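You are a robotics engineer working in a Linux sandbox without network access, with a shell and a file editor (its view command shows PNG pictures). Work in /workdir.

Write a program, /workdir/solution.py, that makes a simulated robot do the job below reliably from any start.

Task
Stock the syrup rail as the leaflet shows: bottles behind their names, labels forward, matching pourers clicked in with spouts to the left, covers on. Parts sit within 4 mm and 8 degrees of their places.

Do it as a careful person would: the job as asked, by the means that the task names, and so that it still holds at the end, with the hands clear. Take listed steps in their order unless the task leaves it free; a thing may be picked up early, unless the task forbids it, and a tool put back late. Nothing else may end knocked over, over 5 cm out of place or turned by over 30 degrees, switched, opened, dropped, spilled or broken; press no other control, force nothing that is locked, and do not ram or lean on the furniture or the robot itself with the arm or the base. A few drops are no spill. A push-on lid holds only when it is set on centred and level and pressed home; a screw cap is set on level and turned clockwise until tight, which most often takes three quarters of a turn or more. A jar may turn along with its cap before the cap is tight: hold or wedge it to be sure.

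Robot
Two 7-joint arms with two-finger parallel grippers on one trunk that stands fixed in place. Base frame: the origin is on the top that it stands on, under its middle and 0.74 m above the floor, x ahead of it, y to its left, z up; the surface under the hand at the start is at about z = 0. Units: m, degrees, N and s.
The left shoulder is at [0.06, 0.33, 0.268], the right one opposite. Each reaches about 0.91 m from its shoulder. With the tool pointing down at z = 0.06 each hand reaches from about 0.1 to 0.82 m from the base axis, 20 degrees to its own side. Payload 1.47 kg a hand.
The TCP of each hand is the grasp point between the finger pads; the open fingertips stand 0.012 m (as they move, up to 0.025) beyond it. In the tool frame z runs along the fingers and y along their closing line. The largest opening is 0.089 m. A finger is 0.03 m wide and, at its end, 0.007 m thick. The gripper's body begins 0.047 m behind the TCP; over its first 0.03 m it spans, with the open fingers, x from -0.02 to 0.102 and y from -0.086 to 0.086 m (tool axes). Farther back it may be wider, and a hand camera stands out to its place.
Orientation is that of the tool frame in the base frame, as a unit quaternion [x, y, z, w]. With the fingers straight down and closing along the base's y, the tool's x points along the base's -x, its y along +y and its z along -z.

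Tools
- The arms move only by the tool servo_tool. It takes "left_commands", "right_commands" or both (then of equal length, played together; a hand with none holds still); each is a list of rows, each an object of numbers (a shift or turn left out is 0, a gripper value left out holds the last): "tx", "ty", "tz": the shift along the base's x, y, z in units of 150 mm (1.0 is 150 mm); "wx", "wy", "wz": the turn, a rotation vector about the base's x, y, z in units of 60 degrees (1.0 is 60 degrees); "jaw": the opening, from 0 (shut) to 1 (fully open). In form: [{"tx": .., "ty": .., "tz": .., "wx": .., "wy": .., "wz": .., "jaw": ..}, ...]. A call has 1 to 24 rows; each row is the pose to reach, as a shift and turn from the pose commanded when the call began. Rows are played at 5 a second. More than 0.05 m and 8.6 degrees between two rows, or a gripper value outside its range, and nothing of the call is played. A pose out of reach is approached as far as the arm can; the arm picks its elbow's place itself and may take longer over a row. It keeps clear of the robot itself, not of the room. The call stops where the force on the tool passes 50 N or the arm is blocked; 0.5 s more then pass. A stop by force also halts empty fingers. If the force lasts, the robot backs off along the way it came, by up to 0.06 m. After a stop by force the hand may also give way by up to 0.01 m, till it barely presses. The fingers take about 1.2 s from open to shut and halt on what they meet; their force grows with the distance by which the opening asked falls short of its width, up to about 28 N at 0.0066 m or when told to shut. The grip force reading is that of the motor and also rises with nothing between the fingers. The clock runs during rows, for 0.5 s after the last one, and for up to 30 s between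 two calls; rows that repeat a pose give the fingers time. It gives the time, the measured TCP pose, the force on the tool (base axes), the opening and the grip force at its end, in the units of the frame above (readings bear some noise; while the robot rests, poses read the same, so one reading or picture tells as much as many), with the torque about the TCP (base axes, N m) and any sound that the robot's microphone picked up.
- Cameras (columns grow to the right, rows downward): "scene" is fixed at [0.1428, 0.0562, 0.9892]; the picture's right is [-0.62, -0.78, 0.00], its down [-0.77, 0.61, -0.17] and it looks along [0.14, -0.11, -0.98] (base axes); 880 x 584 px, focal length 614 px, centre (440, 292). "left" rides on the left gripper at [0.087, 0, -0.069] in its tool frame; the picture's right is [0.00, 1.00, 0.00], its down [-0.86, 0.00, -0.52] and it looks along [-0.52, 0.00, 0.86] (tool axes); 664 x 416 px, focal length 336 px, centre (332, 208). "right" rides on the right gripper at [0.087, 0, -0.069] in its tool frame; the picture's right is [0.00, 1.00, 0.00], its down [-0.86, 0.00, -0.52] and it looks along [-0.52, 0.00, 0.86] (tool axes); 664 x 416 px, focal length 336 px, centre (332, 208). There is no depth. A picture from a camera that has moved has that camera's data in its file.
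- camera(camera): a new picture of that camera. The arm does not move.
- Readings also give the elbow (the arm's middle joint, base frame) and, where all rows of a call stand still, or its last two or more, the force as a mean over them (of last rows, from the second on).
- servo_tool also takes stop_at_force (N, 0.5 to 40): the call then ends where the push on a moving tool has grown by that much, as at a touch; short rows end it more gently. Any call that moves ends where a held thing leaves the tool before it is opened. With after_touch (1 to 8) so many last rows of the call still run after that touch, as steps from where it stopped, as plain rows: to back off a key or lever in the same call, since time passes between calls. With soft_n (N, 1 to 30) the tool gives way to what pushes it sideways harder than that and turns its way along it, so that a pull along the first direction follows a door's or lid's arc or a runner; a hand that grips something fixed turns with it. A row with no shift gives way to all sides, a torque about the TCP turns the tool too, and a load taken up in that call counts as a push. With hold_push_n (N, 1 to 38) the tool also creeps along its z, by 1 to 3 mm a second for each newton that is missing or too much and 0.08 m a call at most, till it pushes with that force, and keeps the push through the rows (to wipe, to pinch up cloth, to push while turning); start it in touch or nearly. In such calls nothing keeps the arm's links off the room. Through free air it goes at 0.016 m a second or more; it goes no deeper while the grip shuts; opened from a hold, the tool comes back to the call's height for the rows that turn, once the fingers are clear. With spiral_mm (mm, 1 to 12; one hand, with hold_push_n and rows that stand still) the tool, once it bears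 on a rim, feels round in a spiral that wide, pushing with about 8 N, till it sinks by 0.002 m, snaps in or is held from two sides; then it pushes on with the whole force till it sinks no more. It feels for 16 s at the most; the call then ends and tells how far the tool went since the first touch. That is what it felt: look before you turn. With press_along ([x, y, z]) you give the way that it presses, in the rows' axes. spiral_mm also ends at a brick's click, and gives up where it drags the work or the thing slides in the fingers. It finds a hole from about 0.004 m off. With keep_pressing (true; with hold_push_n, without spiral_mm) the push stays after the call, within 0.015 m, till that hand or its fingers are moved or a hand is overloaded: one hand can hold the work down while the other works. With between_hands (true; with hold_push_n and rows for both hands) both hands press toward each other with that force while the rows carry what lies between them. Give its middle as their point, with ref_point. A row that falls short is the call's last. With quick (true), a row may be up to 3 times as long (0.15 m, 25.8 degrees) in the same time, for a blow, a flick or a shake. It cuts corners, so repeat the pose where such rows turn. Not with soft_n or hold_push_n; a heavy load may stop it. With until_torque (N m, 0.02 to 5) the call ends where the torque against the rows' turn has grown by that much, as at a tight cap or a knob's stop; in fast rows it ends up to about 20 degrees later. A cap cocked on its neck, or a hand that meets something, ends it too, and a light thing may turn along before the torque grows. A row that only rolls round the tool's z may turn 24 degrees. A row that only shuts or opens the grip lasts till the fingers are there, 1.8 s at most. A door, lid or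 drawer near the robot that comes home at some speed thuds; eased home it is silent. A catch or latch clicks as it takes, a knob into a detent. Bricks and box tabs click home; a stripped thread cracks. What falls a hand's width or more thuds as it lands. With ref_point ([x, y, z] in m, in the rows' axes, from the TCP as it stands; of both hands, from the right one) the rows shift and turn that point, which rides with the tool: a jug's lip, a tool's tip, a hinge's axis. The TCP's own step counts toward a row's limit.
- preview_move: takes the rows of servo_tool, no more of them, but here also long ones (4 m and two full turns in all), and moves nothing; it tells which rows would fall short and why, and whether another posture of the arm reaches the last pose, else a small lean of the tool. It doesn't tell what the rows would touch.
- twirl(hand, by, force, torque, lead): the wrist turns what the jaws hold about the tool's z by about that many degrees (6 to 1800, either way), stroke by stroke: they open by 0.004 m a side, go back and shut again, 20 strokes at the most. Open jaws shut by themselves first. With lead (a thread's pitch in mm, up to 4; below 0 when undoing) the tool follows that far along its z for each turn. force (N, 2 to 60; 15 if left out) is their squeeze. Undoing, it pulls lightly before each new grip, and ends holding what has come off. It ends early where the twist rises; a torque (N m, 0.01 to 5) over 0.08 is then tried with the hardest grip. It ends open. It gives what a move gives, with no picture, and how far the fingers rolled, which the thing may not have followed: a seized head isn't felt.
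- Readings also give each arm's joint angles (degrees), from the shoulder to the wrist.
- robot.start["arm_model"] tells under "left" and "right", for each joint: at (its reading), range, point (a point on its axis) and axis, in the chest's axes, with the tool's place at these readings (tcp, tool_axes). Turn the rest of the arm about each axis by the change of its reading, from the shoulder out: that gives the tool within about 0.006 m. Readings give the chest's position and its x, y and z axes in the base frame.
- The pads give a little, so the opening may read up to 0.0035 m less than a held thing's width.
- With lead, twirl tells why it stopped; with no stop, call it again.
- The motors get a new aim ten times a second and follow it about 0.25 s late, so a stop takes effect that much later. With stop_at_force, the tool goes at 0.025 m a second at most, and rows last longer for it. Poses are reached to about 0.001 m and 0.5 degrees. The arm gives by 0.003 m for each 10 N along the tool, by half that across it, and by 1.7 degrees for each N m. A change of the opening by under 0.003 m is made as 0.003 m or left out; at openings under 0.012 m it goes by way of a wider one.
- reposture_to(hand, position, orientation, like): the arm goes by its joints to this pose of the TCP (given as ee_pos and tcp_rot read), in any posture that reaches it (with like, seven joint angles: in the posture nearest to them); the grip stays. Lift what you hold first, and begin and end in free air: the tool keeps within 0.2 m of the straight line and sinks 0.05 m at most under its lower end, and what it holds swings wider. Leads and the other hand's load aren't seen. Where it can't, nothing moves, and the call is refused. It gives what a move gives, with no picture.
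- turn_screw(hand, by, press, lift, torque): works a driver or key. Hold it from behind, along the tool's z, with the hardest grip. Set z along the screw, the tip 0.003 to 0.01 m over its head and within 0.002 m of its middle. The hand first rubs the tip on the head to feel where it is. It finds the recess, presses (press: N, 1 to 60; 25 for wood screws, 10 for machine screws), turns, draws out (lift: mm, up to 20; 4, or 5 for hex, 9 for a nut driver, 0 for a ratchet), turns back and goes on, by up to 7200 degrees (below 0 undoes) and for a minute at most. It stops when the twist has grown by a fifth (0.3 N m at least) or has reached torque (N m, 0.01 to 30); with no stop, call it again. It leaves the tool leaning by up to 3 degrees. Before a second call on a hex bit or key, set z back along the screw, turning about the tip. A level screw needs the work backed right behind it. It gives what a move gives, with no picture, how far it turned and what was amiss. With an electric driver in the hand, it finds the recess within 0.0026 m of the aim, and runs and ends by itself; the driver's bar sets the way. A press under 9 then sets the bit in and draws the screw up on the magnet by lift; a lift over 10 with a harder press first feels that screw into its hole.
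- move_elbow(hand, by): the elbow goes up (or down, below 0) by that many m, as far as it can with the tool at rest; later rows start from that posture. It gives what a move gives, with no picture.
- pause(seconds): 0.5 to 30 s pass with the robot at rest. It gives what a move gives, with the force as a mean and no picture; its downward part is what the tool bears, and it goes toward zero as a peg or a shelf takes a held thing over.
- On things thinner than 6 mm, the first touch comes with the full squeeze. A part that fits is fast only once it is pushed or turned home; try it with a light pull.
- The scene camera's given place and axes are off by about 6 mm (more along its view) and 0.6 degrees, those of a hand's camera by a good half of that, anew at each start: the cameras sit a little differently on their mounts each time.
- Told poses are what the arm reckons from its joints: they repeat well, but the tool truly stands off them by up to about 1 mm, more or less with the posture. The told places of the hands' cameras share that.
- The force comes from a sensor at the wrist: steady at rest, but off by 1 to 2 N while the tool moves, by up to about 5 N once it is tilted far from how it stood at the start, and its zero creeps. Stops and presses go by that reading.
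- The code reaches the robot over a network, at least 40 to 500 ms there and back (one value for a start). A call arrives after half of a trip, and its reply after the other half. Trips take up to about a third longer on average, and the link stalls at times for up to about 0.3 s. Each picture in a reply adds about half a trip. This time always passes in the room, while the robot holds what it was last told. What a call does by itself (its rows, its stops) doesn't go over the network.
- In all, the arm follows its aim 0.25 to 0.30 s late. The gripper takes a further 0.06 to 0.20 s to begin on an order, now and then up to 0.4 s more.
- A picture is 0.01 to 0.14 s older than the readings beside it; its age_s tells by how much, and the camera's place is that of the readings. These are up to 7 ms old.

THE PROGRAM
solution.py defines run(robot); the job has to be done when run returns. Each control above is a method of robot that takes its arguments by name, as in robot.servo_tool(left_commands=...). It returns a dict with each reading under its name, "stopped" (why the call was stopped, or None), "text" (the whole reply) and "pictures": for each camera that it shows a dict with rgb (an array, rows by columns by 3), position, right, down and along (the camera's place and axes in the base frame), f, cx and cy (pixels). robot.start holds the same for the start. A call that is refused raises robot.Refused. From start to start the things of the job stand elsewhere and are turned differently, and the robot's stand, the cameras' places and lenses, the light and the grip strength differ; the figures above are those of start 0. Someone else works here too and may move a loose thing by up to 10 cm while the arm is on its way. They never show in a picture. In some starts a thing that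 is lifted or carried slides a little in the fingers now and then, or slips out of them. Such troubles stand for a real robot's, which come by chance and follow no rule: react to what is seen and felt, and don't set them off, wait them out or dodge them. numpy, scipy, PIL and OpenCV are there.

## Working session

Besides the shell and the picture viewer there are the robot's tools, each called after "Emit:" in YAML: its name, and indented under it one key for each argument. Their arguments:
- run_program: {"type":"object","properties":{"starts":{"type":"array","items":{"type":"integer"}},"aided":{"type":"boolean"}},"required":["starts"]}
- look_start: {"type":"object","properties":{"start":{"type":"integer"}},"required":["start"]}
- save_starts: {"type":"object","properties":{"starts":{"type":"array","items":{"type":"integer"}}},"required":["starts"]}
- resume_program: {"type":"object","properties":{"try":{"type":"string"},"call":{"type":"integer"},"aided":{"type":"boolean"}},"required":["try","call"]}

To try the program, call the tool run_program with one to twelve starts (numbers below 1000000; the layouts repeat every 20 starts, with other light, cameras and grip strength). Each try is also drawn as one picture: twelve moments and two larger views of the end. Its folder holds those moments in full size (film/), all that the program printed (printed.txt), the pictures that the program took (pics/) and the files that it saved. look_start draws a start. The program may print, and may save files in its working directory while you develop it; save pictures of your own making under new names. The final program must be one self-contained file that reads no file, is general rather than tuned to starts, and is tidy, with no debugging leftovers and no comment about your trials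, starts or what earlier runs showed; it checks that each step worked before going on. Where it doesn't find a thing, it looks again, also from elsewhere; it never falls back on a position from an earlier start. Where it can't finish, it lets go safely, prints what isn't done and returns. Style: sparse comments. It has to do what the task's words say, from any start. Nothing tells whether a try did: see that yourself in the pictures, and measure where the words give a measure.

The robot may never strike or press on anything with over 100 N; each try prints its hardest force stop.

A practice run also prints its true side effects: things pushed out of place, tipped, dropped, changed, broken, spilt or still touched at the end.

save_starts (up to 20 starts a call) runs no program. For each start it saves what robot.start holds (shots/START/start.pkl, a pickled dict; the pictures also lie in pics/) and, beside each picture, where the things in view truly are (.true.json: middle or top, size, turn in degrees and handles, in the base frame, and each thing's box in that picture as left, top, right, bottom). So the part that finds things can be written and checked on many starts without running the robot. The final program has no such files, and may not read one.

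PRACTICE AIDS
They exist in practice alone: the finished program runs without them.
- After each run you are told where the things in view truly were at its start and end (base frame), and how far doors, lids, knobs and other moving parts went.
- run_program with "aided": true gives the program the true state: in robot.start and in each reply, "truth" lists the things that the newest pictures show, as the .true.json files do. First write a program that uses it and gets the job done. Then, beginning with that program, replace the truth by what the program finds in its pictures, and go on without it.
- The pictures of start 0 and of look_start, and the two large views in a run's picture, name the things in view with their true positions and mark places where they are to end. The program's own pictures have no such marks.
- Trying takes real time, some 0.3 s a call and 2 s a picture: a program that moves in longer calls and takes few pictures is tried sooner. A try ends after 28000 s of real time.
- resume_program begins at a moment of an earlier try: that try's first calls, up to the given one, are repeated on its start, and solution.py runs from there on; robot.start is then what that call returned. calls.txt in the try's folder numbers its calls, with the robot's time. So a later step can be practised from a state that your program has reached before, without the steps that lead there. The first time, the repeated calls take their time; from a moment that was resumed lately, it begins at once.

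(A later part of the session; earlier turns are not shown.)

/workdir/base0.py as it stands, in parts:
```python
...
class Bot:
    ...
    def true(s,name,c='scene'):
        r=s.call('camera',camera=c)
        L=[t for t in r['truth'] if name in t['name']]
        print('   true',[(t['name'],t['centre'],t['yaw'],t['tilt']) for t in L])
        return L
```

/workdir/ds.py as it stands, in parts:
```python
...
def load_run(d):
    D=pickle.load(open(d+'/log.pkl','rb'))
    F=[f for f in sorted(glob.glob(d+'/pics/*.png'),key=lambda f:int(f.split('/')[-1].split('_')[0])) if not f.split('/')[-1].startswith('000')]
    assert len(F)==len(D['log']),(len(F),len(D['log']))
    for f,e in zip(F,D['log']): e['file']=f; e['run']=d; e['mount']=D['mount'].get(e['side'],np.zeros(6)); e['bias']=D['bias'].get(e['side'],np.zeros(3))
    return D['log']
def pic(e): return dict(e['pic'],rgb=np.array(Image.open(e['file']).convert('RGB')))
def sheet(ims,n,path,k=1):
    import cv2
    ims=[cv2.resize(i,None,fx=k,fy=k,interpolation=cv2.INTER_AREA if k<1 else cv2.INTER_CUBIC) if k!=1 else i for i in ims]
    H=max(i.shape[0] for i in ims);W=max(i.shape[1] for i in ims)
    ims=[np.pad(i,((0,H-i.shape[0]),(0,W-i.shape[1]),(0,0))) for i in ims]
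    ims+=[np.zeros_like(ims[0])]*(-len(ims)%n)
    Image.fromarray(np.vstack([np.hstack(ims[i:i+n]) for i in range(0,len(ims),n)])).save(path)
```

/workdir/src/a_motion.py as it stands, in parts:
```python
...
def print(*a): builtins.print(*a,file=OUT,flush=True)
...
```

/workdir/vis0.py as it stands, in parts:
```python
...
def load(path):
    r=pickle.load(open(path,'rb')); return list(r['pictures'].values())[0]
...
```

```bash
cd /workdir; cat src/a_aided.py; cat ds.py; cat vis0.py
```

```text
class View:
    def __init__(s,pic,mount=np.zeros(6)):
        s.rgb=pic['rgb']; s.img=cv2.GaussianBlur(pic['rgb'].astype(np.float32),(0,0),0.7)
        A=np.column_stack([pic['right'],pic['down'],pic['along']]); u,_,v=np.linalg.svd(A); s.A0=u@v
        s.c0=np.array(pic['position'],float); s.f=pic['f']; s.pp=np.array([pic['cx']-.5,pic['cy']-.5]); s.set(mount)
    def set(s,m):
        s.A=s.A0@Rotation.from_rotvec(m[3:6]).as_matrix(); s.c=s.c0+s.A0@m[:3]
    def px(s,X):
        Y=(np.asarray(X)-s.c)@s.A
        return s.pp+s.f*Y[...,:2]/Y[...,2:]
    def sample(s,uv):
        uv=np.asarray(uv,np.float32)
        return cv2.remap(s.img,uv[...,0],uv[...,1],cv2.INTER_LINEAR,borderMode=cv2.BORDER_REPLICATE)
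    def edges(s,X,T,w):
        p=s.px(X); t=s.px(X+1e-4*T)-p; t/=np.linalg.norm(t,axis=1,keepdims=True); n=np.stack([-t[:,1],t[:,0]],1)
        o=np.arange(-w-1,w+1.01,.5)
        prof=sum(s.sample(p[:,None]+n[:,None]*o[None,:,None]+k*t[:,None]) for k in (-1,0,1))/3
        g=np.linalg.norm(prof[:,2:]-prof[:,:-2],axis=2); o=o[1:-1]
        i=np.argmax(g[:,1:-1],1)+1; r=np.arange(len(p)); a,b,c=g[r,i-1],g[r,i],g[r,i+1]
        d=o[i]+.25*(a-c)/np.minimum(a-2*b+c,-1e-6)
        h,W=s.rgb.shape[:2]
        ok=(b>6)&(b>=a)&(b>=c)&(p[:,0]>4)&(p[:,0]<W-5)&(p[:,1]>4)&(p[:,1]<h-5)
        return p+n*d[:,None],n,ok
def circle(c,r,n=48):
    a=np.arange(n)*2*np.pi/n; z=np.zeros(n)
    return np.array(c)+r*np.stack([np.cos(a),np.sin(a),z],1),np.stack([-np.sin(a),np.cos(a),z],1)
def line(a,b,n):
    a,b=np.array(a,float),np.array(b,float); t=(np.arange(n)+.5)/n
    return a+(b-a)*t[:,None],np.tile((b-a)/np.linalg.norm(b-a),(n,1))
def cat(L): return np.vstack([l[0] for l in L]),np.vstack([l[1] for l in L])
def calib(pics,x,y):
    V=[View(p) for p in pics]
    def model(p):
        x,y=p; z=.062;L=.2922;W=.0679
        C=[(x-W/2,y-L/2,z),(x+W/2,y-L/2,z),(x+W/2,y+L/2,z),(x-W/2,y+L/2,z)]
        return cat([circle((x,y+.07*k,z),.0259) for k in (-1.5,-.5,.5,1.5)]+[line(C[i],C[(i+1)%4],[14,50][i%2]) for i in range(4)])
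    p=np.r_[np.zeros(6),x,y]
    for w in (10,6,4,2,2):
        X,T=model(p[6:]); obs=[v.edges(X,T,w) for v in V]
        def res(p):
            X,_=model(p[6:]); out=[]
            for v,(q,n,ok) in zip(V,obs):
                v.set(p[:6]); out.append(((v.px(X)-q)*n).sum(1)[ok])
            return np.concatenate(out)
        p=least_squares(res,p,loss='cauchy',f_scale=w/5,x_scale=1e-3).x; r=res(p)
    print('calib',p[:3]*1e3,np.degrees(p[3:6]),(p[6:]-[x,y])*1e3,np.median(abs(r)))
    return p[:6],np.r_[p[6:]-[x,y],0]
LOG=[]
class Job:
    def __init__(s,robot):
        s.robot=robot; s.arms={h:Arm(robot,h) for h in SHOULDER}; s.bias={}; s.mount={}; s.things={}; s.prev=None
    def see(s,truth):
        for t in truth:
            n=t['name']
            if n=='dust cover': continue
            s.things[n]=t
        s.truth=truth
    def shot(s,a,tag,what=None):
        r=s.robot.camera(camera=a.side if a else 'scene'); s.see(r['truth'])
        pic=list(r['pictures'].values())[0]
        LOG.append(dict(tag=tag,what=what,side=a.side if a else 'scene',pic={k:v for k,v in pic.items() if k!='rgb'},truth=r['truth'],pos=a.pos if a else None,axes=a.axes if a else None,width=a.width if a else None))
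        return pic
    def note(s,a,tag,name,r=None):
        r=r or a.reply
        L=[t for t in r['truth'] if t['name']==name]
        t=min(L,key=lambda t:np.linalg.norm(np.array(t['centre'])-a.pos)) if L else None
        ex=[l[:70] for l in r['text'].split('\n') if not l.startswith(('left','right','chest','time'))]
        rel=t and np.round((np.array(t['centre'])+s.bias[a.side]-a.pos)@a.axes*1e3,1)
        print(f"{a.reply['time']:6.1f} {tag:8s} {name.replace('small ','')[:9]:9s}",'w',a.width,'F',a.force[2],'rel',rel,'ryaw',t and round(wrap(t['yaw']-bearing(a.axes[:,0]))),'tilt',t and t['tilt'],t and t['centre'],[x for x in ex if 'force on the tool ch' not in x])
        return t
    def park(s,a,first=False):
        a.move([*a.aim[:2],max(a.aim[2],.33)])
        p=[.53,-.38,.37] if a.side=='right' else [.30,.39,.38]
        a.move(p,0,opening=.02); print('park',a.side,a.joints,a.elbow)
        if first:
            q=a.joints.copy()
            try:
                a.read(s.robot.reposture_to(hand=a.side,position=p,orientation=list(Rotation.from_matrix(tool_axes(0)).as_quat()),like=[100,0,-106,95,0,85,-6])); a.resync()
            except s.robot.Refused as e: print('refused',e)
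            print('park',a.side,q,a.joints,a.reply['time'])
    def posts(s,skip):
        P=[(.06,.33,.09,.4),(.06,-.33,.09,.4),(.02,0,.06,1)]
        rx,ry=s.rail[:2]
        P+=[(rx,ry+k,.038,.062) for k in np.linspace(-.12,.12,9)]+[(rx,ry-10.45,10,1),(rx+10.14,ry,10,.07),(rx+10.18,ry,10,.15),(rx+10.22,ry,10,.27)]
        for t in list(s.things.values())+s.covers:
            c=t['centre']; z0,z1=t['foot_top_z']
            if np.hypot(c[0]-skip[0],c[1]-skip[1])<.012: continue
            if 'bottle' in t['name']: P+=[(*c[:2],.025,z1-.035),(*c[:2],.014,z1)]
            elif t['name'].endswith('pourer'): P+=[(*c[:2],.018,z0+.03),(*c[:2],.0125,z1)]
            elif 'cover' in t['name']: P+=[(*c[:2],.0175,z1)]
        return P
    def choose(s,a,p,opening,want,p2=None,delta=None):
        C=[]; P=s.posts(p)
        for d in np.arange(-180,180,5):
            h=want+d
            if abs(a.twist(p,h))>155: continue
            if p2 is not None and abs(a.twist(p2,h+delta))>155: continue
            c=clearance(p,h,opening,P); sc=min(c,.008)*1e3*30-abs(d)
            C.append((sc,h,c,d))
        C.sort(reverse=True); bad=[]
        for best in C:
            if any(abs(wrap(best[1]-b))<20 for b in bad): continue
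            if all('every row' in a.preview(np.array(p)+[0,0,dz],best[1]+dh)['text'] for dz,dh in ((0,0),(.05,0),(.07,-70*np.sign(a.twist(p,best[1]))),(.06,-35*np.sign(a.twist(p,best[1]))))): break
            bad.append(best[1])
        print('   choose',np.round(best,3),bad); return best[1]
    def calibrate(s,a):
        pics=[]; r=s.rail
        for h,dx,z in ((0,0,.29),(-90*a.sign,0,.31),(-170*a.sign,.02,.27)):
            a.move([r[0]+dx,r[1],z],h,opening=.0888); pics.append(s.shot(a,'cal'))
        s.mount[a.side],s.bias[a.side]=calib(pics,*r[:2])
    def place(s,name,a): return np.array(s.things[name]['centre'])+s.bias[a.side]
    def bottle(s,name,k):
        a=s.arms['left']; hole=s.rail+s.bias['left']+[0,.07*k,0]
        a.move([*a.aim[:2],.25]); a.move([s.rail[0]-.08,s.rail[1],.33],185,opening=.0888); s.shot(a,'over')
        for attempt in range(3):
            c=s.place(name,a); lab=s.things[name]['yaw']-90; z=s.things[name]['foot_top_z'][1]
            h=s.choose(a,[*c[:2],z+.003],.046,lab+40,hole,180-lab)
            h2=h-70 if a.twist(c,h)>0 else h+70
            a.move([*c[:2],z+.07],h2,opening=.07); s.shot(a,'b_hover',name); s.note(a,'hover',name)
            a.move([*c[:2],z+.045],h,opening=.046); s.shot(a,'b_hover',name); s.note(a,'hover',name)
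            if np.linalg.norm(s.place(name,a)-c)>.002: print('MOVED'); continue
            a.move([*c[:2],z+.003],step=.01,stop_at_force=6); s.shot(a,'b_around',name); s.note(a,'around',name)
            if np.linalg.norm(s.place(name,a)-c)>.002: print('MOVED LATE'); a.move([*c[:2],z+.05]); continue
            break
        a.jaws(0); s.note(a,'grip',name)
        a.move([*c[:2],z+.07],step=.02); s.shot(a,'b_held',name); s.note(a,'lift',name)
        via=np.array([hole[0]-.07,hole[1],z+.07])
        a.move([c[0]+.06,c[1],z+.07],step=.02)
        a.move(via,h+180-lab,step=.025); s.note(a,'via',name)
        a.move([*hole[:2],z+.07],step=.02); s.shot(a,'b_held',name); t=s.note(a,'above',name)
        if a.width<.02: print('LOST'); s.shot(None,'lost'); return False
        d=(hole-s.place(name,a))[:2]
        a.move([*(a.aim[:2]+d),.145],step=.01,stop_at_force=6); s.note(a,'in',name)
        a.jaws(.046); a.move([*hole[:2],.215]); s.note(a,'out',name)
        for hh in (225,160):
            a.move([*hole[:2],.205],hh); s.shot(a,'b_rail',name)
        return True
    def pourer(s,name,bottle):
        a=s.arms['left']
        a.move([*a.aim[:2],.26]); c=s.place(name,a); a.move([c[0],c[1]-.02,.26],-90,opening=.0888); s.shot(a,'p_over')
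        for attempt in range(3):
            c=s.place(name,a); sp=s.things[name]['yaw']+180; m=s.place(bottle,a); z=s.things[name]['foot_top_z'][0]+.0465
            h=s.choose(a,[*c[:2],z],.038,sp+180,m,90-sp)
            h2=h-80 if a.twist(c,h)>0 else h+80
            a.move([*c[:2],.19],h2,opening=.06)
            a.move([*c[:2],z+.085],h2); s.shot(a,'p_hover',name); s.note(a,'hover',name)
            a.move([*c[:2],z+.085],h)
            a.move([*c[:2],z+.06],h,opening=.038); s.shot(a,'p_hover',name); s.note(a,'hover',name)
            if np.linalg.norm(s.place(name,a)-c)>.002: print('MOVED'); continue
            a.move([*c[:2],z],step=.01,stop_at_force=4); s.shot(a,'p_around',name); s.note(a,'around',name)
            if np.linalg.norm(s.place(name,a)-c)>.002: print('MOVED LATE'); a.move([*c[:2],z+.1]); continue
            break
        a.jaws(0); s.note(a,'grip',name)
        a.move([*c[:2],z+.03],step=.015); s.shot(a,'p_held',name); s.note(a,'lift',name)
        a.move([*c[:2],.265],step=.03); s.note(a,'up',name)
        a.move([*m[:2],.265],h+90-sp,step=.03); s.note(a,'via',name)
        a.move([*m[:2],.23]); s.shot(a,'p_held',name); s.note(a,'above',name)
        if a.width<.02: print('LOST'); s.shot(None,'lost'); return False
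        d=(s.place(bottle,a)-s.place(name,a))[:2]
        a.move([*(a.aim[:2]+d),.175],step=.01,stop_at_force=5); s.note(a,'in',name)
        xy=a.pos[:2].copy(); f0=a.force[2]; F=[]
        for i in range(20):
            r=a.move(a.aim+[*(xy-a.pos[:2])*(i>0),-.003 if i<1 else -.0012],pressing=True); F.append((round(a.force[2]-f0),round(a.pos[2]*1e3,1)))
            if 'snap' in r['text'] or a.force[2]-f0>43 or r['stopped']: break
        print('   press',name,[(int(x),float(y)) for x,y in F],a.force[:2]); s.note(a,'pressed',name)
        a.move([*xy,a.pos[2]],pressing=True); s.note(a,'eased',name)
        a.jaws(.04); a.move([*m[:2],.255]); s.note(a,'out',name); s.shot(a,'p_rail',name)
        a.move([*m[:2],.255],200); s.shot(a,'p_rail',name)
        return True
    def cover(s,pourer):
        a=s.arms['right']; name='dust cover'
        a.move([*a.aim[:2],.29]); a.move([s.rail[0]-.06,s.rail[1]-.22,.27],90,opening=.0888); s.shot(a,'c_over')
        def loose(): return [t for t in s.truth if t['name']==name and t['centre'][2]<.1]
        for attempt in range(3):
            if not loose(): a.move([s.rail[0]-.06,s.rail[1]-.22,.35],20,opening=.0888); s.shot(a,'c_over')
            s.covers=loose(); t=min(s.covers,key=lambda t:t['centre'][1]); c=np.array(t['centre'])+s.bias['right']; z=t['foot_top_z'][1]-.003
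            h=s.choose(a,[*c[:2],z],.046,45)
            h2=h-70 if a.twist(c,h)>0 else h+70
            a.move([*c[:2],.20],h2,opening=.07); s.shot(a,'c_hover',name); s.note(a,'hover',name)
            a.move([*c[:2],.20],h)
            a.move([*c[:2],z+.05],h,opening=.046); s.shot(a,'c_hover',name); t=s.note(a,'hover',name,dict(a.reply,truth=s.truth))
            if np.linalg.norm(t['centre']+s.bias['right']-c)>.002: print('MOVED'); a.move([*c[:2],.27]); s.shot(a,'c_over'); continue
            a.move([*c[:2],z],step=.01,stop_at_force=4); s.shot(a,'c_around',name); t=s.note(a,'around',name,dict(a.reply,truth=s.truth))
            if np.linalg.norm(t['centre']+s.bias['right']-c)>.002: print('MOVED LATE'); a.move([*c[:2],.27]); s.shot(a,'c_over'); continue
            break
        a.jaws(0); s.note(a,'grip',name)
        a.move([*c[:2],z+.02],step=.015); s.shot(a,'c_held',name); s.note(a,'lift',name)
        m=s.place(pourer,a)
        a.move([*c[:2],.285],step=.03); s.note(a,'up',name)
        a.move([*m[:2],.285],0,step=.03); s.shot(a,'c_held',name); t=s.note(a,'above',name)
        if a.width<.02: print('LOST'); s.shot(None,'lost'); return False
        d=(s.place(pourer,a)-t['centre']-s.bias['right'])[:2]
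        a.move([*(a.aim[:2]+d),.20],step=.01,stop_at_force=4); s.note(a,'on',name)
        a.jaws(.046); a.move([*m[:2],.265]); s.shot(a,'c_rail',name); s.note(a,'out',name)
        return True
def run(robot):
    j=Job(robot); j.covers=[]
    try:
        L,R=j.arms['left'],j.arms['right']
        j.park(R,True); L.move([*L.aim[:2],.40]); L.move([.4,.2,.4],-60)
        j.see(robot.start['truth']); j.shot(None,'scene')
        L.move([.38,-.06,.40],0,opening=.0888); j.shot(L,'first'); j.rail=np.array(j.things['syrup rail']['centre'])
        j.calibrate(L)
        names=[('small honey bottle','yellow pourer',1.5),('small grenadine bottle','red pourer',.5),('small mint bottle','green pourer',-.5),('small violet bottle','purple pourer',-1.5)]
        for b,p,k in names:
            if not j.bottle(b,k): return
        for b,p,k in names:
            if not j.pourer(p,b): return
        j.park(L)
        R.read(robot.reposture_to(hand='right',position=[.33,-.33,.38],orientation=list(Rotation.from_matrix(tool_axes(0)).as_quat()),like=[0,-40,0,125,0,95,0])); R.resync(); print('park back',R.joints,R.reply['stopped'])
        j.calibrate(R)
        for b,p,k in names:
            if not j.cover(p): return
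        j.park(R); j.shot(None,'scene')
    finally:
        print('elbows',[a.far for a in j.arms.values()])
        pickle.dump(dict(log=LOG,mount=j.mount,bias=j.bias),open('log.pkl','wb'))
import pickle,glob,numpy as np
from PIL import Image
np.set_printoptions(suppress=True,precision=3,linewidth=200)
def load_run(d):
    D=pickle.load(open(d+'/log.pkl','rb'))
    F=[f for f in sorted(glob.glob(d+'/pics/*.png'),key=lambda f:int(f.split('/')[-1].split('_')[0])) if not f.split('/')[-1].startswith('000')]
    assert len(F)==len(D['log']),(len(F),len(D['log']))
    for f,e in zip(F,D['log']): e['file']=f; e['run']=d; e['mount']=D['mount'].get(e['side'],np.zeros(6)); e['bias']=D['bias'].get(e['side'],np.zeros(3))
    return D['log']
def pic(e): return dict(e['pic'],rgb=np.array(Image.open(e['file']).convert('RGB')))
def sheet(ims,n,path,k=1):
    import cv2
    ims=[cv2.resize(i,None,fx=k,fy=k,interpolation=cv2.INTER_AREA if k<1 else cv2.INTER_CUBIC) if k!=1 else i for i in ims]
    H=max(i.shape[0] for i in ims);W=max(i.shape[1] for i in ims)
    ims=[np.pad(i,((0,H-i.shape[0]),(0,W-i.shape[1]),(0,0))) for i in ims]
    ims+=[np.zeros_like(ims[0])]*(-len(ims)%n)
    Image.fromarray(np.vstack([np.hstack(ims[i:i+n]) for i in range(0,len(ims),n)])).save(path)
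import numpy as np, cv2, pickle
from PIL import Image
from scipy.spatial.transform import Rotation as Rot
from scipy.optimize import least_squares
class View:
    def __init__(s,pic,mount=np.zeros(6)):
        s.rgb=pic['rgb']; s.img=cv2.GaussianBlur(pic['rgb'].astype(np.float32),(0,0),0.7)
        A=np.column_stack([pic['right'],pic['down'],pic['along']]); u,_,v=np.linalg.svd(A); s.A0=u@v
        s.c0=np.array(pic['position'],float); s.f=pic['f']; s.pp=np.array([pic['cx']-.5,pic['cy']-.5]); s.set(mount)
    def set(s,m):
        s.A=s.A0@Rot.from_rotvec(m[3:6]).as_matrix(); s.c=s.c0+s.A0@m[:3]
    def px(s,X):
        Y=(np.asarray(X)-s.c)@s.A
        return s.pp+s.f*Y[...,:2]/Y[...,2:]
    def ray(s,uv):
        uv=np.asarray(uv,float); d=np.concatenate([(uv-s.pp)/s.f,np.ones(uv.shape[:-1]+(1,))],-1)
        return d@s.A.T
    def at_z(s,uv,z):
        d=s.ray(uv); return s.c+d*((z-s.c[2])/d[...,2:])
    def sample(s,uv,img=None):
        uv=np.asarray(uv,np.float32)
        return cv2.remap(s.img if img is None else img,uv[...,0],uv[...,1],cv2.INTER_LINEAR,borderMode=cv2.BORDER_REPLICATE)
    def edges(s,X,T,w):
        p=s.px(X); t=s.px(X+1e-4*T)-p; t/=np.linalg.norm(t,axis=1,keepdims=True); n=np.stack([-t[:,1],t[:,0]],1)
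        o=np.arange(-w-1,w+1.01,.5)
        prof=sum(s.sample(p[:,None]+n[:,None]*o[None,:,None]+k*t[:,None]) for k in (-1,0,1))/3
        g=np.linalg.norm(prof[:,2:]-prof[:,:-2],axis=2); o=o[1:-1]
        i=np.argmax(g[:,1:-1],1)+1; r=np.arange(len(p)); a,b,c=g[r,i-1],g[r,i],g[r,i+1]
        d=o[i]+.25*(a-c)/np.minimum(a-2*b+c,-1e-6)
        h,W=s.rgb.shape[:2]
        ok=(b>6)&(b>=a)&(b>=c)&(p[:,0]>4)&(p[:,0]<W-5)&(p[:,1]>4)&(p[:,1]<h-5)
        return p+n*d[:,None],n,ok
def circle(c,r,n=48):
    a=np.arange(n)*2*np.pi/n; z=np.zeros(n)
    return np.array(c)+r*np.stack([np.cos(a),np.sin(a),z],1),np.stack([-np.sin(a),np.cos(a),z],1)
def line(a,b,n):
    a,b=np.array(a,float),np.array(b,float); t=(np.arange(n)+.5)/n
    return a+(b-a)*t[:,None],np.tile((b-a)/np.linalg.norm(b-a),(n,1))
def cat(L): return np.vstack([l[0] for l in L]),np.vstack([l[1] for l in L])
def load(path):
    r=pickle.load(open(path,'rb')); return list(r['pictures'].values())[0]
def overlay(v,pts,box,k=4,col=(255,0,255)):
    x0,y0,x1,y1=box; im=cv2.resize(v.rgb[y0:y1,x0:x1],None,fx=k,fy=k,interpolation=cv2.INTER_CUBIC)
    for p in v.px(pts):
        q=(p-[x0,y0]+.5)*k-.5
        if np.all(np.abs(q)<1e4): cv2.circle(im,(int(round(q[0])),int(round(q[1]))),1,col,-1)
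    return im
```

View /workdir/start0/pics/000_scene.png

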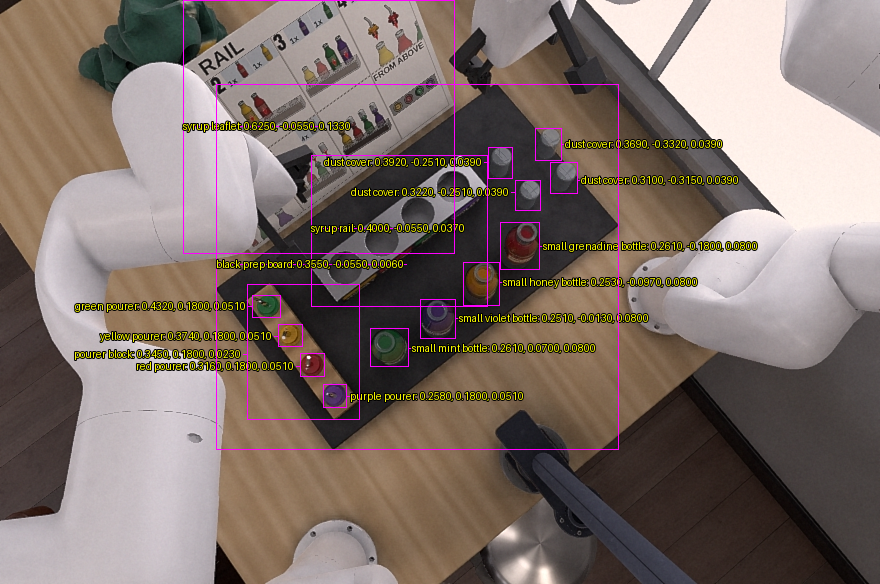

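```bash
cd /workdir; ls runs/009_start1 runs/009_start1/film; cat > t.py <<'E'
from ds import *
L=load_run('runs/009_start1')
for i,e in enumerate(L): print(i,e['tag'],e['what'],e['side'],e['pos'])
E
python3 t.py | head -100; python3 -c "
import pickle
s=pickle.load(open('shots/0/start.pkl','rb'))
print(s.keys()); print(s['arm_model']['right'])"
```

```text
runs/009_start1:
calls.txt
film
film.png
log.pkl
log.txt
pics
printed.txt
solution.py

runs/009_start1/film:
00_0s.png
01_20s.png
02_42s.png
03_68s.png
04_94s.png
05_120s.png
06_164s.png
07_209s.png
08_262s.png
09_329s.png
10_410s.png
11_457s.png
0 scene None scene None
1 first None left [ 0.379 -0.061  0.4  ]
2 cal None left [ 0.4   -0.055  0.29 ]
3 cal None left [ 0.4   -0.055  0.31 ]
4 cal None left [ 0.419 -0.055  0.27 ]
5 over None left [ 0.32  -0.056  0.33 ]
6 b_hover small honey bottle left [ 0.253 -0.098  0.218]
7 b_hover small honey bottle left [ 0.253 -0.099  0.193]
8 b_around small honey bottle left [ 0.253 -0.098  0.15 ]
9 b_held small honey bottle left [ 0.253 -0.098  0.218]
10 b_held small honey bottle left [0.401 0.048 0.218]
11 b_rail small honey bottle left [0.4   0.048 0.205]
12 b_rail small honey bottle left [0.4   0.049 0.205]
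13 over None left [ 0.319 -0.056  0.33 ]
14 b_hover small grenadine bottle left [ 0.262 -0.181  0.217]
15 b_hover small grenadine bottle left [ 0.261 -0.181  0.193]
16 b_around small grenadine bottle left [ 0.261 -0.181  0.151]
17 b_held small grenadine bottle left [ 0.261 -0.181  0.218]
18 b_held small grenadine bottle left [ 0.4   -0.022  0.218]
19 b_rail small grenadine bottle left [ 0.4   -0.021  0.205]
20 b_rail small grenadine bottle left [ 0.4   -0.021  0.205]
21 over None left [ 0.32  -0.055  0.33 ]
22 b_hover small mint bottle left [0.262 0.069 0.218]
23 b_hover small mint bottle left [0.261 0.069 0.193]
24 b_around small mint bottle left [0.261 0.069 0.15 ]
25 b_held small mint bottle left [0.261 0.069 0.218]
26 b_held small mint bottle left [ 0.4   -0.091  0.218]
27 b_rail small mint bottle left [ 0.4   -0.092  0.205]
28 b_rail small mint bottle left [ 0.4   -0.091  0.205]
29 over None left [ 0.32  -0.055  0.33 ]
30 b_hover small violet bottle left [ 0.251 -0.013  0.218]
31 b_hover small violet bottle left [ 0.251 -0.014  0.193]
32 b_around small violet bottle left [ 0.251 -0.015  0.151]
33 b_held small violet bottle left [ 0.251 -0.014  0.218]
34 b_held small violet bottle left [ 0.4   -0.161  0.217]
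35 b_rail small violet bottle left [ 0.401 -0.161  0.205]
36 b_rail small violet bottle left [ 0.401 -0.161  0.205]
37 p_over None left [0.374 0.159 0.26 ]
38 p_hover yellow pourer left [0.374 0.179 0.148]
39 p_hover yellow pourer left [0.374 0.179 0.123]
40 p_around yellow pourer left [0.374 0.179 0.062]
41 p_held yellow pourer left [0.375 0.179 0.093]
42 p_held yellow pourer left [0.4   0.048 0.23 ]
43 p_rail yellow pourer left [0.399 0.05  0.255]
44 p_rail yellow pourer left [0.4   0.049 0.255]
45 p_over None left [0.316 0.16  0.26 ]
46 p_hover red pourer left [0.316 0.179 0.147]
47 p_hover red pourer left [0.316 0.18  0.122]
48 p_around red pourer left [0.316 0.179 0.062]
49 p_held red pourer left [0.316 0.179 0.093]
50 p_held red pourer left [ 0.4   -0.022  0.23 ]
51 p_rail red pourer left [ 0.4   -0.022  0.255]
52 p_rail red pourer left [ 0.4   -0.022  0.256]
53 p_over None left [0.432 0.159 0.259]
54 p_hover green pourer left [0.432 0.178 0.147]
55 p_hover green pourer left [0.432 0.178 0.122]
56 p_around green pourer left [0.432 0.179 0.062]
57 p_held green pourer left [0.431 0.178 0.092]
58 p_held green pourer left [ 0.399 -0.092  0.23 ]
59 p_rail green pourer left [ 0.4   -0.091  0.255]
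60 p_rail green pourer left [ 0.4   -0.091  0.255]
61 p_over None left [0.259 0.16  0.26 ]
62 p_hover purple pourer left [0.258 0.179 0.148]
63 p_hover purple pourer left [0.258 0.18  0.122]
64 p_around purple pourer left [0.259 0.18  0.062]
65 p_held purple pourer left [0.258 0.179 0.092]
66 p_held purple pourer left [ 0.4   -0.161  0.229]
67 p_rail purple pourer left [ 0.399 -0.161  0.256]
68 p_rail purple pourer left [ 0.399 -0.161  0.255]
69 cal None right [ 0.4   -0.055  0.29 ]
70 cal None right [ 0.399 -0.055  0.31 ]
71 cal None right [ 0.42  -0.055  0.27 ]
72 c_over None right [ 0.34  -0.275  0.27 ]
73 c_hover dust cover right [ 0.304 -0.321  0.2  ]
74 c_hover dust cover right [ 0.304 -0.321  0.113]
75 c_around dust cover right [ 0.304 -0.321  0.063]
76 c_held dust cover right [ 0.303 -0.32   0.083]
77 c_held dust cover right [0.402 0.05  0.285]
78 c_rail dust cover right [0.401 0.051 0.265]
79 c_over None right [ 0.34  -0.275  0.27 ]
80 c_hover dust cover right [ 0.381 -0.315  0.2  ]
81 c_hover dust cover right [ 0.381 -0.315  0.113]
82 c_around dust cover right [ 0.381 -0.315  0.063]
83 c_held dust cover right [ 0.381 -0.315  0.083]
84 c_held dust cover right [ 0.401 -0.02   0.285]
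85 c_rail dust cover right [ 0.4   -0.02   0.266]
86 c_over None right [ 0.34  -0.275  0.27 ]
87 c_hover dust cover right [ 0.323 -0.251  0.2  ]
88 c_hover dust cover right [ 0.323 -0.251  0.113]
89 c_around dust cover right [ 0.323 -0.251  0.063]
90 c_held dust cover right [ 0.323 -0.251  0.083]
91 c_held dust cover right [ 0.401 -0.089  0.285]
92 c_rail dust cover right [ 0.4   -0.09   0.265]
93 c_over None right [ 0.339 -0.275  0.27 ]
94 c_hover dust cover right [ 0.392 -0.252  0.2  ]
95 c_hover dust cover right [ 0.393 -0.251  0.114]
96 c_around dust cover right [ 0.392 -0.252  0.063]
97 c_held dust cover right [ 0.393 -0.251  0.083]
98 c_held dust cover right [ 0.4   -0.16   0.286]
99 c_rail dust cover right [ 0.4   -0.16   0.265]
dict_keys(['stopped', 'text', 'time', 'left_ee_pos', 'left_tcp_rot', 'left_force', 'left_wrist_torque', 'left_grip_width', 'left_grasp_force', 'left_joint angles', 'left_elbow', 'right_ee_pos', 'right_tcp_rot', 'right_force', 'right_wrist_torque', 'right_grip_width', 'right_grasp_force', 'right_joint angles', 'right_elbow', 'chest position', 'chest axes', 'pictures', 'arm_model'])
{'at': [11.59, -24.14, 3.01, 118.47, 1.33, 85.66, -165.67], 'range': [[-175.0, 175.0], [-116.0, 118.0], [-175.0, 175.0], [-3.0, 181.0], [-175.0, 175.0], [-95.0, 178.0], [-175.0, 175.0]], 'point': [[0.06, -0.33, 0.0], [0.06, -0.33, 0.0], [-0.0574, -0.3541, 0.2674], [-0.0111, -0.3418, 0.2889], [0.3252, -0.2547, 0.3401], [0.3252, -0.2547, 0.3401], [0.3988, -0.2358, 0.2431]], 'axis': [[0.0, 0.0, 1.0], [-0.2009, 0.9796, 0.0], [-0.4006, -0.0822, 0.9125], [-0.2476, 0.9686, -0.0215], [0.9665, 0.2453, -0.0759], [-0.2459, 0.9693, 0.0018], [-0.0007, 0.0016, -1.0]], 'slides': [False, False, False, False, False, False, False], 'tcp': [0.3987, -0.2356, 0.0933], 'tool_axes': [[-1.0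, 0.0016, 0.0007], [0.0016, 1.0, 0.0016], [-0.0007, 0.0016, -1.0]]}
```

```bash
cd /workdir; cat > t.py <<'E'
from ds import *
L=load_run('runs/009_start1')
sheet([pic(L[i])['rgb'] for i in (1,2,3,4,5,6,7,8,9,10,11,12)],3,'v/a.png',0.9)
E
python3 t.py
```

```text
(no output)
```

View /workdir/v/a.png

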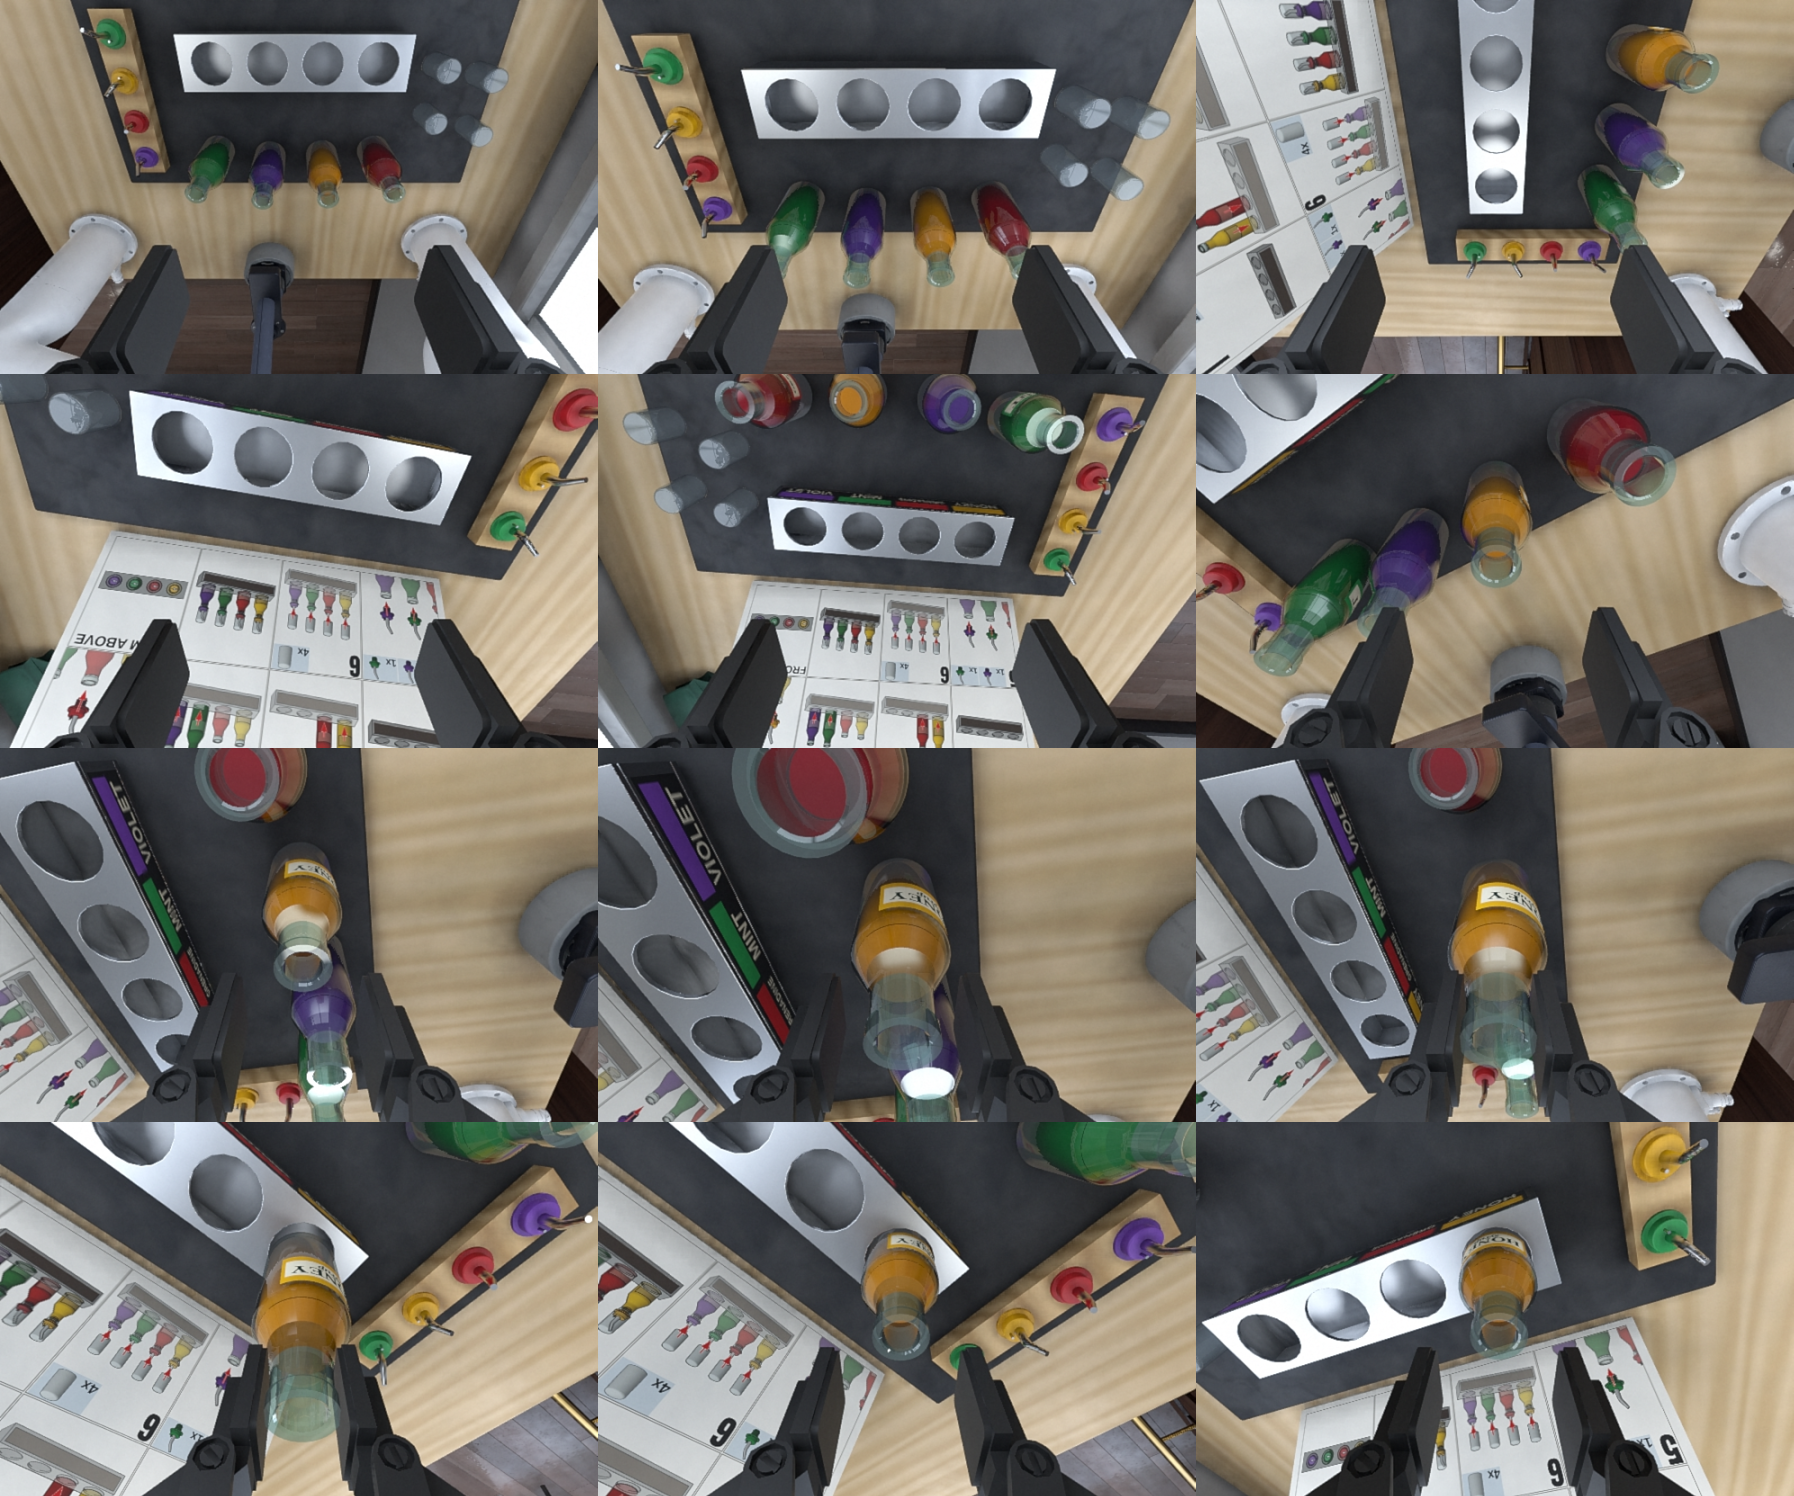

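```bash
cd /workdir; cat runs/007_start13/solution.py | tail -30; cat runs/007_start13/printed.txt | head -70; echo ------; tail -40 runs/010_start1/solution.py; cat runs/010_start1/printed.txt | head -90; cat runs/010_start1/log.txt | head -90
```

```text
    p=np.array(model['tcp']); A=np.array(model['tool_axes']).T
    for j in range(6,-1,-1):
        ax=np.array(model['axis'][j]); ax/=np.linalg.norm(ax); o=np.array(model['point'][j])
        R=Rotation.from_rotvec(ax*np.radians(q[j]-model['at'][j])).as_matrix(); p=o+R@(p-o); A=R@A
    return p+[0,0,.268],A
def scan(a,pts):
    for p in pts:
        s=''
        for h in range(0,360,30):
            t=a.preview(p,h)['text']
            s+=' ok  ' if 'every row' in t else (' arm ' if 'other arm' in t else ' self' if 'itself' in t or 'own' in t else ' ??? ')
            if s.endswith('??? ') and h==180: print('     ',t[:200])
        print(a.side,p,s)
def run(robot):
    L,R=Arm(robot,'left'),Arm(robot,'right')
    R.move([.3,-.39,.38],0,opening=.03); L.move([.3,.39,.38],0,opening=.046)
    print(R.preview([.3,-.3,.3],0).keys())
    R.jaws(.046)
    scan(R,[(.194,-.232,.151),(.224,-.234,.151),(.26,-.365,.063),(.22,-.33,.063),(.18,-.35,.063)])
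    R.jaws(.0)
    L.move([.28,-.05,.3],270)
    pts=[(.194,-.232,.151),(.17,-.26,.151),(.17,0,.151),(.35,-.21,.2)]
    scan(L,pts)
    for q in ([80,0,-88,95,0,85,0],[120,15,-125,105,-10,85,0]):
        p,A=fk(robot.start['arm_model']['right'],q); print(q,p,A[:,2])
        try:
            R.read(robot.reposture_to(hand='right',position=list(p),orientation=list(Rotation.from_matrix(A).as_quat()),like=q)); print(R.joints,R.reply['right_elbow'])
        except robot.Refused as e: print(e)
        robot.camera(camera='scene')
        scan(L,pts)
dict_keys(['stopped', 'text', 'every row is in reach', 'pictures'])
right (0.194, -0.232, 0.151)  ok   ok   ok   ok   ok   ok   ok   ???  ok   ok   ok   ok  
right (0.224, -0.234, 0.151)  ok   ok   ok   ok   ok   ok   ok   ok   ok   ok   ok   ok  
right (0.26, -0.365, 0.063)  ok   ok   ok   ok   ok   ok   ok   ok   ok   ok   ok   ok  
      right hand would fall short: row 2 (row 2: joint 4, 7 at its end (1 is at the shoulder); short by 0.043 m and 23.0 degrees; no clear posture reaches the last pose from here; it does with the tool turn
right (0.22, -0.33, 0.063)  ok   ok   ok   ok   ok   ok   ???  ???  ok   ok   ok   ok  
      right hand would fall short: row 2 (row 2: joint 4, 7 at its end (1 is at the shoulder); short by 0.058 m and 30.0 degrees; no clear posture reaches the last pose from here; it does with the tool turn
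right (0.18, -0.35, 0.063)  ???  ???  ???  ???  ???  ???  ???  ???  ???  ???  ???  ??? 
left (0.194, -0.232, 0.151)  arm  arm  arm  arm  arm  arm  arm  arm  arm  arm  arm  arm 
left (0.17, -0.26, 0.151)  arm  arm  arm  arm  arm  arm  arm  arm  arm  arm  arm  arm 
left (0.17, 0, 0.151)  ok   ok   ok   ok   ok   ok   ok   ok   ok   ok   ok   ok  
left (0.35, -0.21, 0.2)  ok   ok   ok   ok   ok   ok   ok   ok   ok   ok   ok   ok  
[80, 0, -88, 95, 0, 85, 0] [ 0.5319 -0.3962  0.3616] [-0.0001 -0.0001 -1.    ]
[ -3.9 -32.6 -15.5 118.    7.9  93.7 -19. ] [-0.0559, -0.3362, 0.5419]
left (0.194, -0.232, 0.151)  ok   ok   ok   arm  ok   ok   arm  arm  ok   ok   ok   ok  
left (0.17, -0.26, 0.151)  arm  arm  ok   arm  arm  arm  arm  arm  arm  arm  arm  arm 
left (0.17, 0, 0.151)  ok   ok   ok   ok   ok   ok   ok   ok   ok   ok   ok   ok  
left (0.35, -0.21, 0.2)  ok   ok   ok   ok   ok   ok   ok   ok   ok   ok   ok   ok  
[120, 15, -125, 105, -10, 85, 0] [ 0.4828 -0.3949  0.3672] [-0.0594 -0.3738 -0.9256]
[ 113.8   17.6 -120.7  105.1   -7.1   84.5   -2.7] [0.076, -0.254, 0.5548]
left (0.194, -0.232, 0.151)  ok   ok   ok   ok   ok   ok   ok   arm  ok   ok   ok   ok  
left (0.17, -0.26, 0.151)  ok   ok   ok   ok   arm  ok   arm  arm  arm  ok   arm  ok  
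left (0.17, 0, 0.151)  ok   ok   ok   ok   ok   ok   ok   ok   ok   ok   ok   ok  
left (0.35, -0.21, 0.2)  ok   ok   ok   ok   ok   ok   ok   ok   ok   ok   ok   ok  
------
        return self.read(self.robot.servo_tool(**{self.side + '_commands': [{'jaw': opening / FULL_OPENING}]}))
    def preview(self, p, heading):
        heading = self.outward(p) + self.twist(p, heading)
        a, b = np.r_[self.aim, self.heading, self.tilt], np.r_[p, heading, 0]
        rows = [self.row(q[:3], tool_axes(q[3], q[4])) for q in [a + (b - a) * s for s in (.5,1)]]
        return self.robot.preview_move(**{self.side + '_commands': rows})

def hand_spheres(opening):
    w = opening / 2
    s = [(0, 0, -0.09, 0.045), (0.087, 0, -0.069, 0.023)]
    for k in (-1, 1):
        s += [(0, k * (w + 0.015), -0.028, 0.018), (0, k * (w + 0.024), -0.06, 0.02)]
        for x in (-0.009, 0.009):
            s += [(x, k * (w + 0.003), 0.018, 0.007), (x, k * (w + 0.006), -0.005, 0.009)]
    return np.array(s)
def clearance(p, heading, opening, posts):
    s = hand_spheres(opening)
    c = np.asarray(p) + s[:, :3] @ tool_axes(heading).T
    posts = np.array(posts)
    side = np.linalg.norm(c[:, None, :2] - posts[None, :, :2], axis=2) - posts[:, 2]
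    over = c[:, 2:] - posts[:, 3]
    gap = np.where((side > 0) | (over > 0), np.hypot(np.maximum(side, 0), np.maximum(over, 0)), np.maximum(side, over))
    return float((gap - s[:, 3:]).min())
def scan(a,pts):
    for p in pts:
        s=''
        for h in range(0,360,30):
            t=a.preview(p,h)['text']
            s+=' ok  ' if 'every row' in t else (' arm ' if 'other arm' in t else ' self' if 'itself' in t or 'own' in t else ' ??? ')
        print(a.side,p,s)
def run(robot):
    L,R=Arm(robot,'left'),Arm(robot,'right')
    R.move([*R.aim[:2],.38]);R.move([.53,-.38,.37],0,opening=.02); print(R.joints,R.elbow)
    L.move([*L.aim[:2],.38]);L.move([.30,-.05,.3],270,opening=.046)
    pts=[(.192,-.235,.151),(.192,-.235,.2),(.192,-.235,.26),(.17,-.28,.151),(.17,-.28,.22),(.25,-.30,.063)]
    for j1 in (90,135):
        r=R.read(robot.reposture_to(hand='right',position=list(R.aim),orientation=list(Rotation.from_matrix(R.aim_axes).as_quat()),like=[j1,0,-j1-6,95,0,85,-6])); print(R.joints,R.elbow,r['stopped'],r['time'])
        robot.camera(camera='scene')
        scan(L,pts)
    r=R.read(robot.reposture_to(hand='right',position=list(R.aim),orientation=list(Rotation.from_matrix(R.aim_axes).as_quat()),like=[-6,0,0,95,0,85,-6])); print(R.joints,R.elbow,r['stopped'],r['time'])
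[-31.7  -0.6  25.4  94.2   0.5  86.4  -6.2] [ 0.109  -0.3341  0.5619]
[ 85.4   7.2 -96.7  94.2   7.2  86.7 -11.8] [ 0.1141 -0.3029  0.5589] None 14.7
left (0.192, -0.235, 0.151)  ok   ok   ok   ok   ok   ok   ok   arm  ok   ok   ok   ok  
left (0.192, -0.235, 0.2)  ok   ok   ok   ok   ok   ok   ok   arm  arm  ok   ok   ok  
left (0.192, -0.235, 0.26)  ok   ok   ok   ok   ok   ok   ok   arm  ok   ok   ok   ok  
left (0.17, -0.28, 0.151)  arm  arm  arm  arm  arm  arm  arm  arm  arm  arm  arm  ok  
left (0.17, -0.28, 0.22)  ok   ok   ok   arm  arm  arm  arm  arm  arm  arm  arm  arm 
left (0.25, -0.3, 0.063)  ok   ok   ok   ok   ok   ok   ok   ok   ok   ok   ok   ok  
[ 122.5    1.3 -129.2   94.6    1.    86.    -6.8] [ 0.1091 -0.3311  0.5621] None 21.7
left (0.192, -0.235, 0.151)  ok   ok   ok   ok   ok   ok   ok   arm  ok   ok   ok   ok  
left (0.192, -0.235, 0.2)  ok   ok   ok   ok   ok   ok   ok   arm  arm  ok   ok   ok  
left (0.192, -0.235, 0.26)  ok   ok   ok   ok   ok   ok   ok   arm  ok   ok   ok   ok  
left (0.17, -0.28, 0.151)  arm  arm  arm  ok   arm  arm  arm  arm  arm  arm  arm  ok  
left (0.17, -0.28, 0.22)  ok   ok   ok   arm  arm  arm  arm  arm  arm  arm  arm  arm 
left (0.25, -0.3, 0.063)  ok   ok   ok   ok   ok   ok   ok   ok   ok   ok   ok   ok  
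[ 122.2    0.3 -128.5   93.8    0.3   86.7   -6.4] [ 0.1112 -0.335   0.561 ] None 30.7
```

```bash
cd /workdir; cat > t.py <<'E'
import json,glob
for s in range(20):
    T={}
    for f in glob.glob(f'shots/{s}/pics/*.true.json'):
        d=json.load(open(f))
        d=d if isinstance(d,list) else d.get('things',d)
        for t in d:
            if t['name']!='dust cover': T[t['name']]=t
    g=lambda n:(T[n]['centre'][:2],round(T[n]['yaw'])) if n in T else None
    print(s,g('syrup rail'),g('small grenadine bottle'),g('small honey bottle'),g('small violet bottle'),g('small mint bottle'))
E
python3 t.py
```

```text
0 ([0.4, -0.055], -90) ([0.261, -0.18], -115) ([0.253, -0.097], -50) ([0.251, -0.013], -140) ([0.261, 0.07], -75)
1 ([0.4, -0.055], -90) ([0.261, -0.18], -115) ([0.253, -0.097], -50) ([0.251, -0.013], -140) ([0.261, 0.07], -75)
2 ([0.35, -0.105], -90) ([0.224, -0.234], -99) ([0.217, -0.158], -123) ([0.201, -0.063], -140) ([0.231, 0.023], 43)
3 ([0.35, -0.105], -90) ([0.194, -0.232], -139) ([0.203, -0.147], -50) ([0.201, -0.063], -140) ([0.2, 0.04], 14)
4 ([0.4, -0.105], -90) ([0.261, -0.23], -115) ([0.253, -0.147], -50) ([0.251, -0.063], -140) ([0.261, 0.02], -75)
5 ([0.35, -0.105], -90) ([0.211, -0.23], -115) ([0.203, -0.147], -50) ([0.201, -0.063], -140) ([0.211, 0.02], -75)
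6 ([0.35, -0.105], -90) ([0.194, -0.232], -124) ([0.203, -0.147], -50) ([0.201, -0.063], -140) ([0.211, 0.02], -75)
7 ([0.35, -0.105], -90) ([0.211, -0.23], -115) ([0.203, -0.147], -50) ([0.201, -0.063], -140) ([0.211, 0.02], -75)
8 ([0.35, -0.105], -90) ([0.192, -0.235], 142) ([0.203, -0.147], -50) ([0.201, -0.063], -140) ([0.211, 0.02], -75)
9 ([0.35, -0.105], -90) ([0.222, -0.233], -177) ([0.203, -0.147], -50) ([0.201, -0.063], -140) ([0.211, 0.02], -75)
10 ([0.35, -0.105], -90) ([0.211, -0.23], -115) ([0.203, -0.147], -50) ([0.201, -0.063], -140) ([0.211, 0.02], -75)
11 ([0.35, -0.105], -90) ([0.211, -0.23], -115) ([0.203, -0.147], -50) ([0.201, -0.063], -140) ([0.211, 0.02], -75)
12 ([0.35, -0.105], -90) ([0.211, -0.23], -115) ([0.203, -0.147], -50) ([0.201, -0.063], -140) ([0.211, 0.02], -75)
13 ([0.35, -0.105], -90) ([0.211, -0.23], -115) None ([0.201, -0.063], -140) ([0.211, 0.02], -75)
14 ([0.35, -0.105], -90) ([0.211, -0.23], -115) ([0.203, -0.147], -50) ([0.201, -0.063], -140) ([0.211, 0.02], -75)
15 ([0.35, -0.105], -90) ([0.211, -0.23], -115) ([0.203, -0.147], -50) ([0.201, -0.063], -140) ([0.211, 0.02], -75)
16 ([0.35, -0.105], -90) ([0.211, -0.23], -115) ([0.203, -0.147], -50) ([0.201, -0.063], -140) ([0.211, 0.02], -75)
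17 ([0.35, -0.105], -90) ([0.211, -0.23], -115) ([0.203, -0.147], -50) ([0.201, -0.063], -140) ([0.211, 0.02], -75)
18 ([0.35, -0.105], -90) ([0.211, -0.23], -115) ([0.203, -0.147], -50) ([0.201, -0.063], -140) ([0.211, 0.02], -75)
19 ([0.35, -0.105], -90) ([0.211, -0.23], -115) ([0.203, -0.147], -50) ([0.201, -0.063], -140) ([0.211, 0.02], -75)
```

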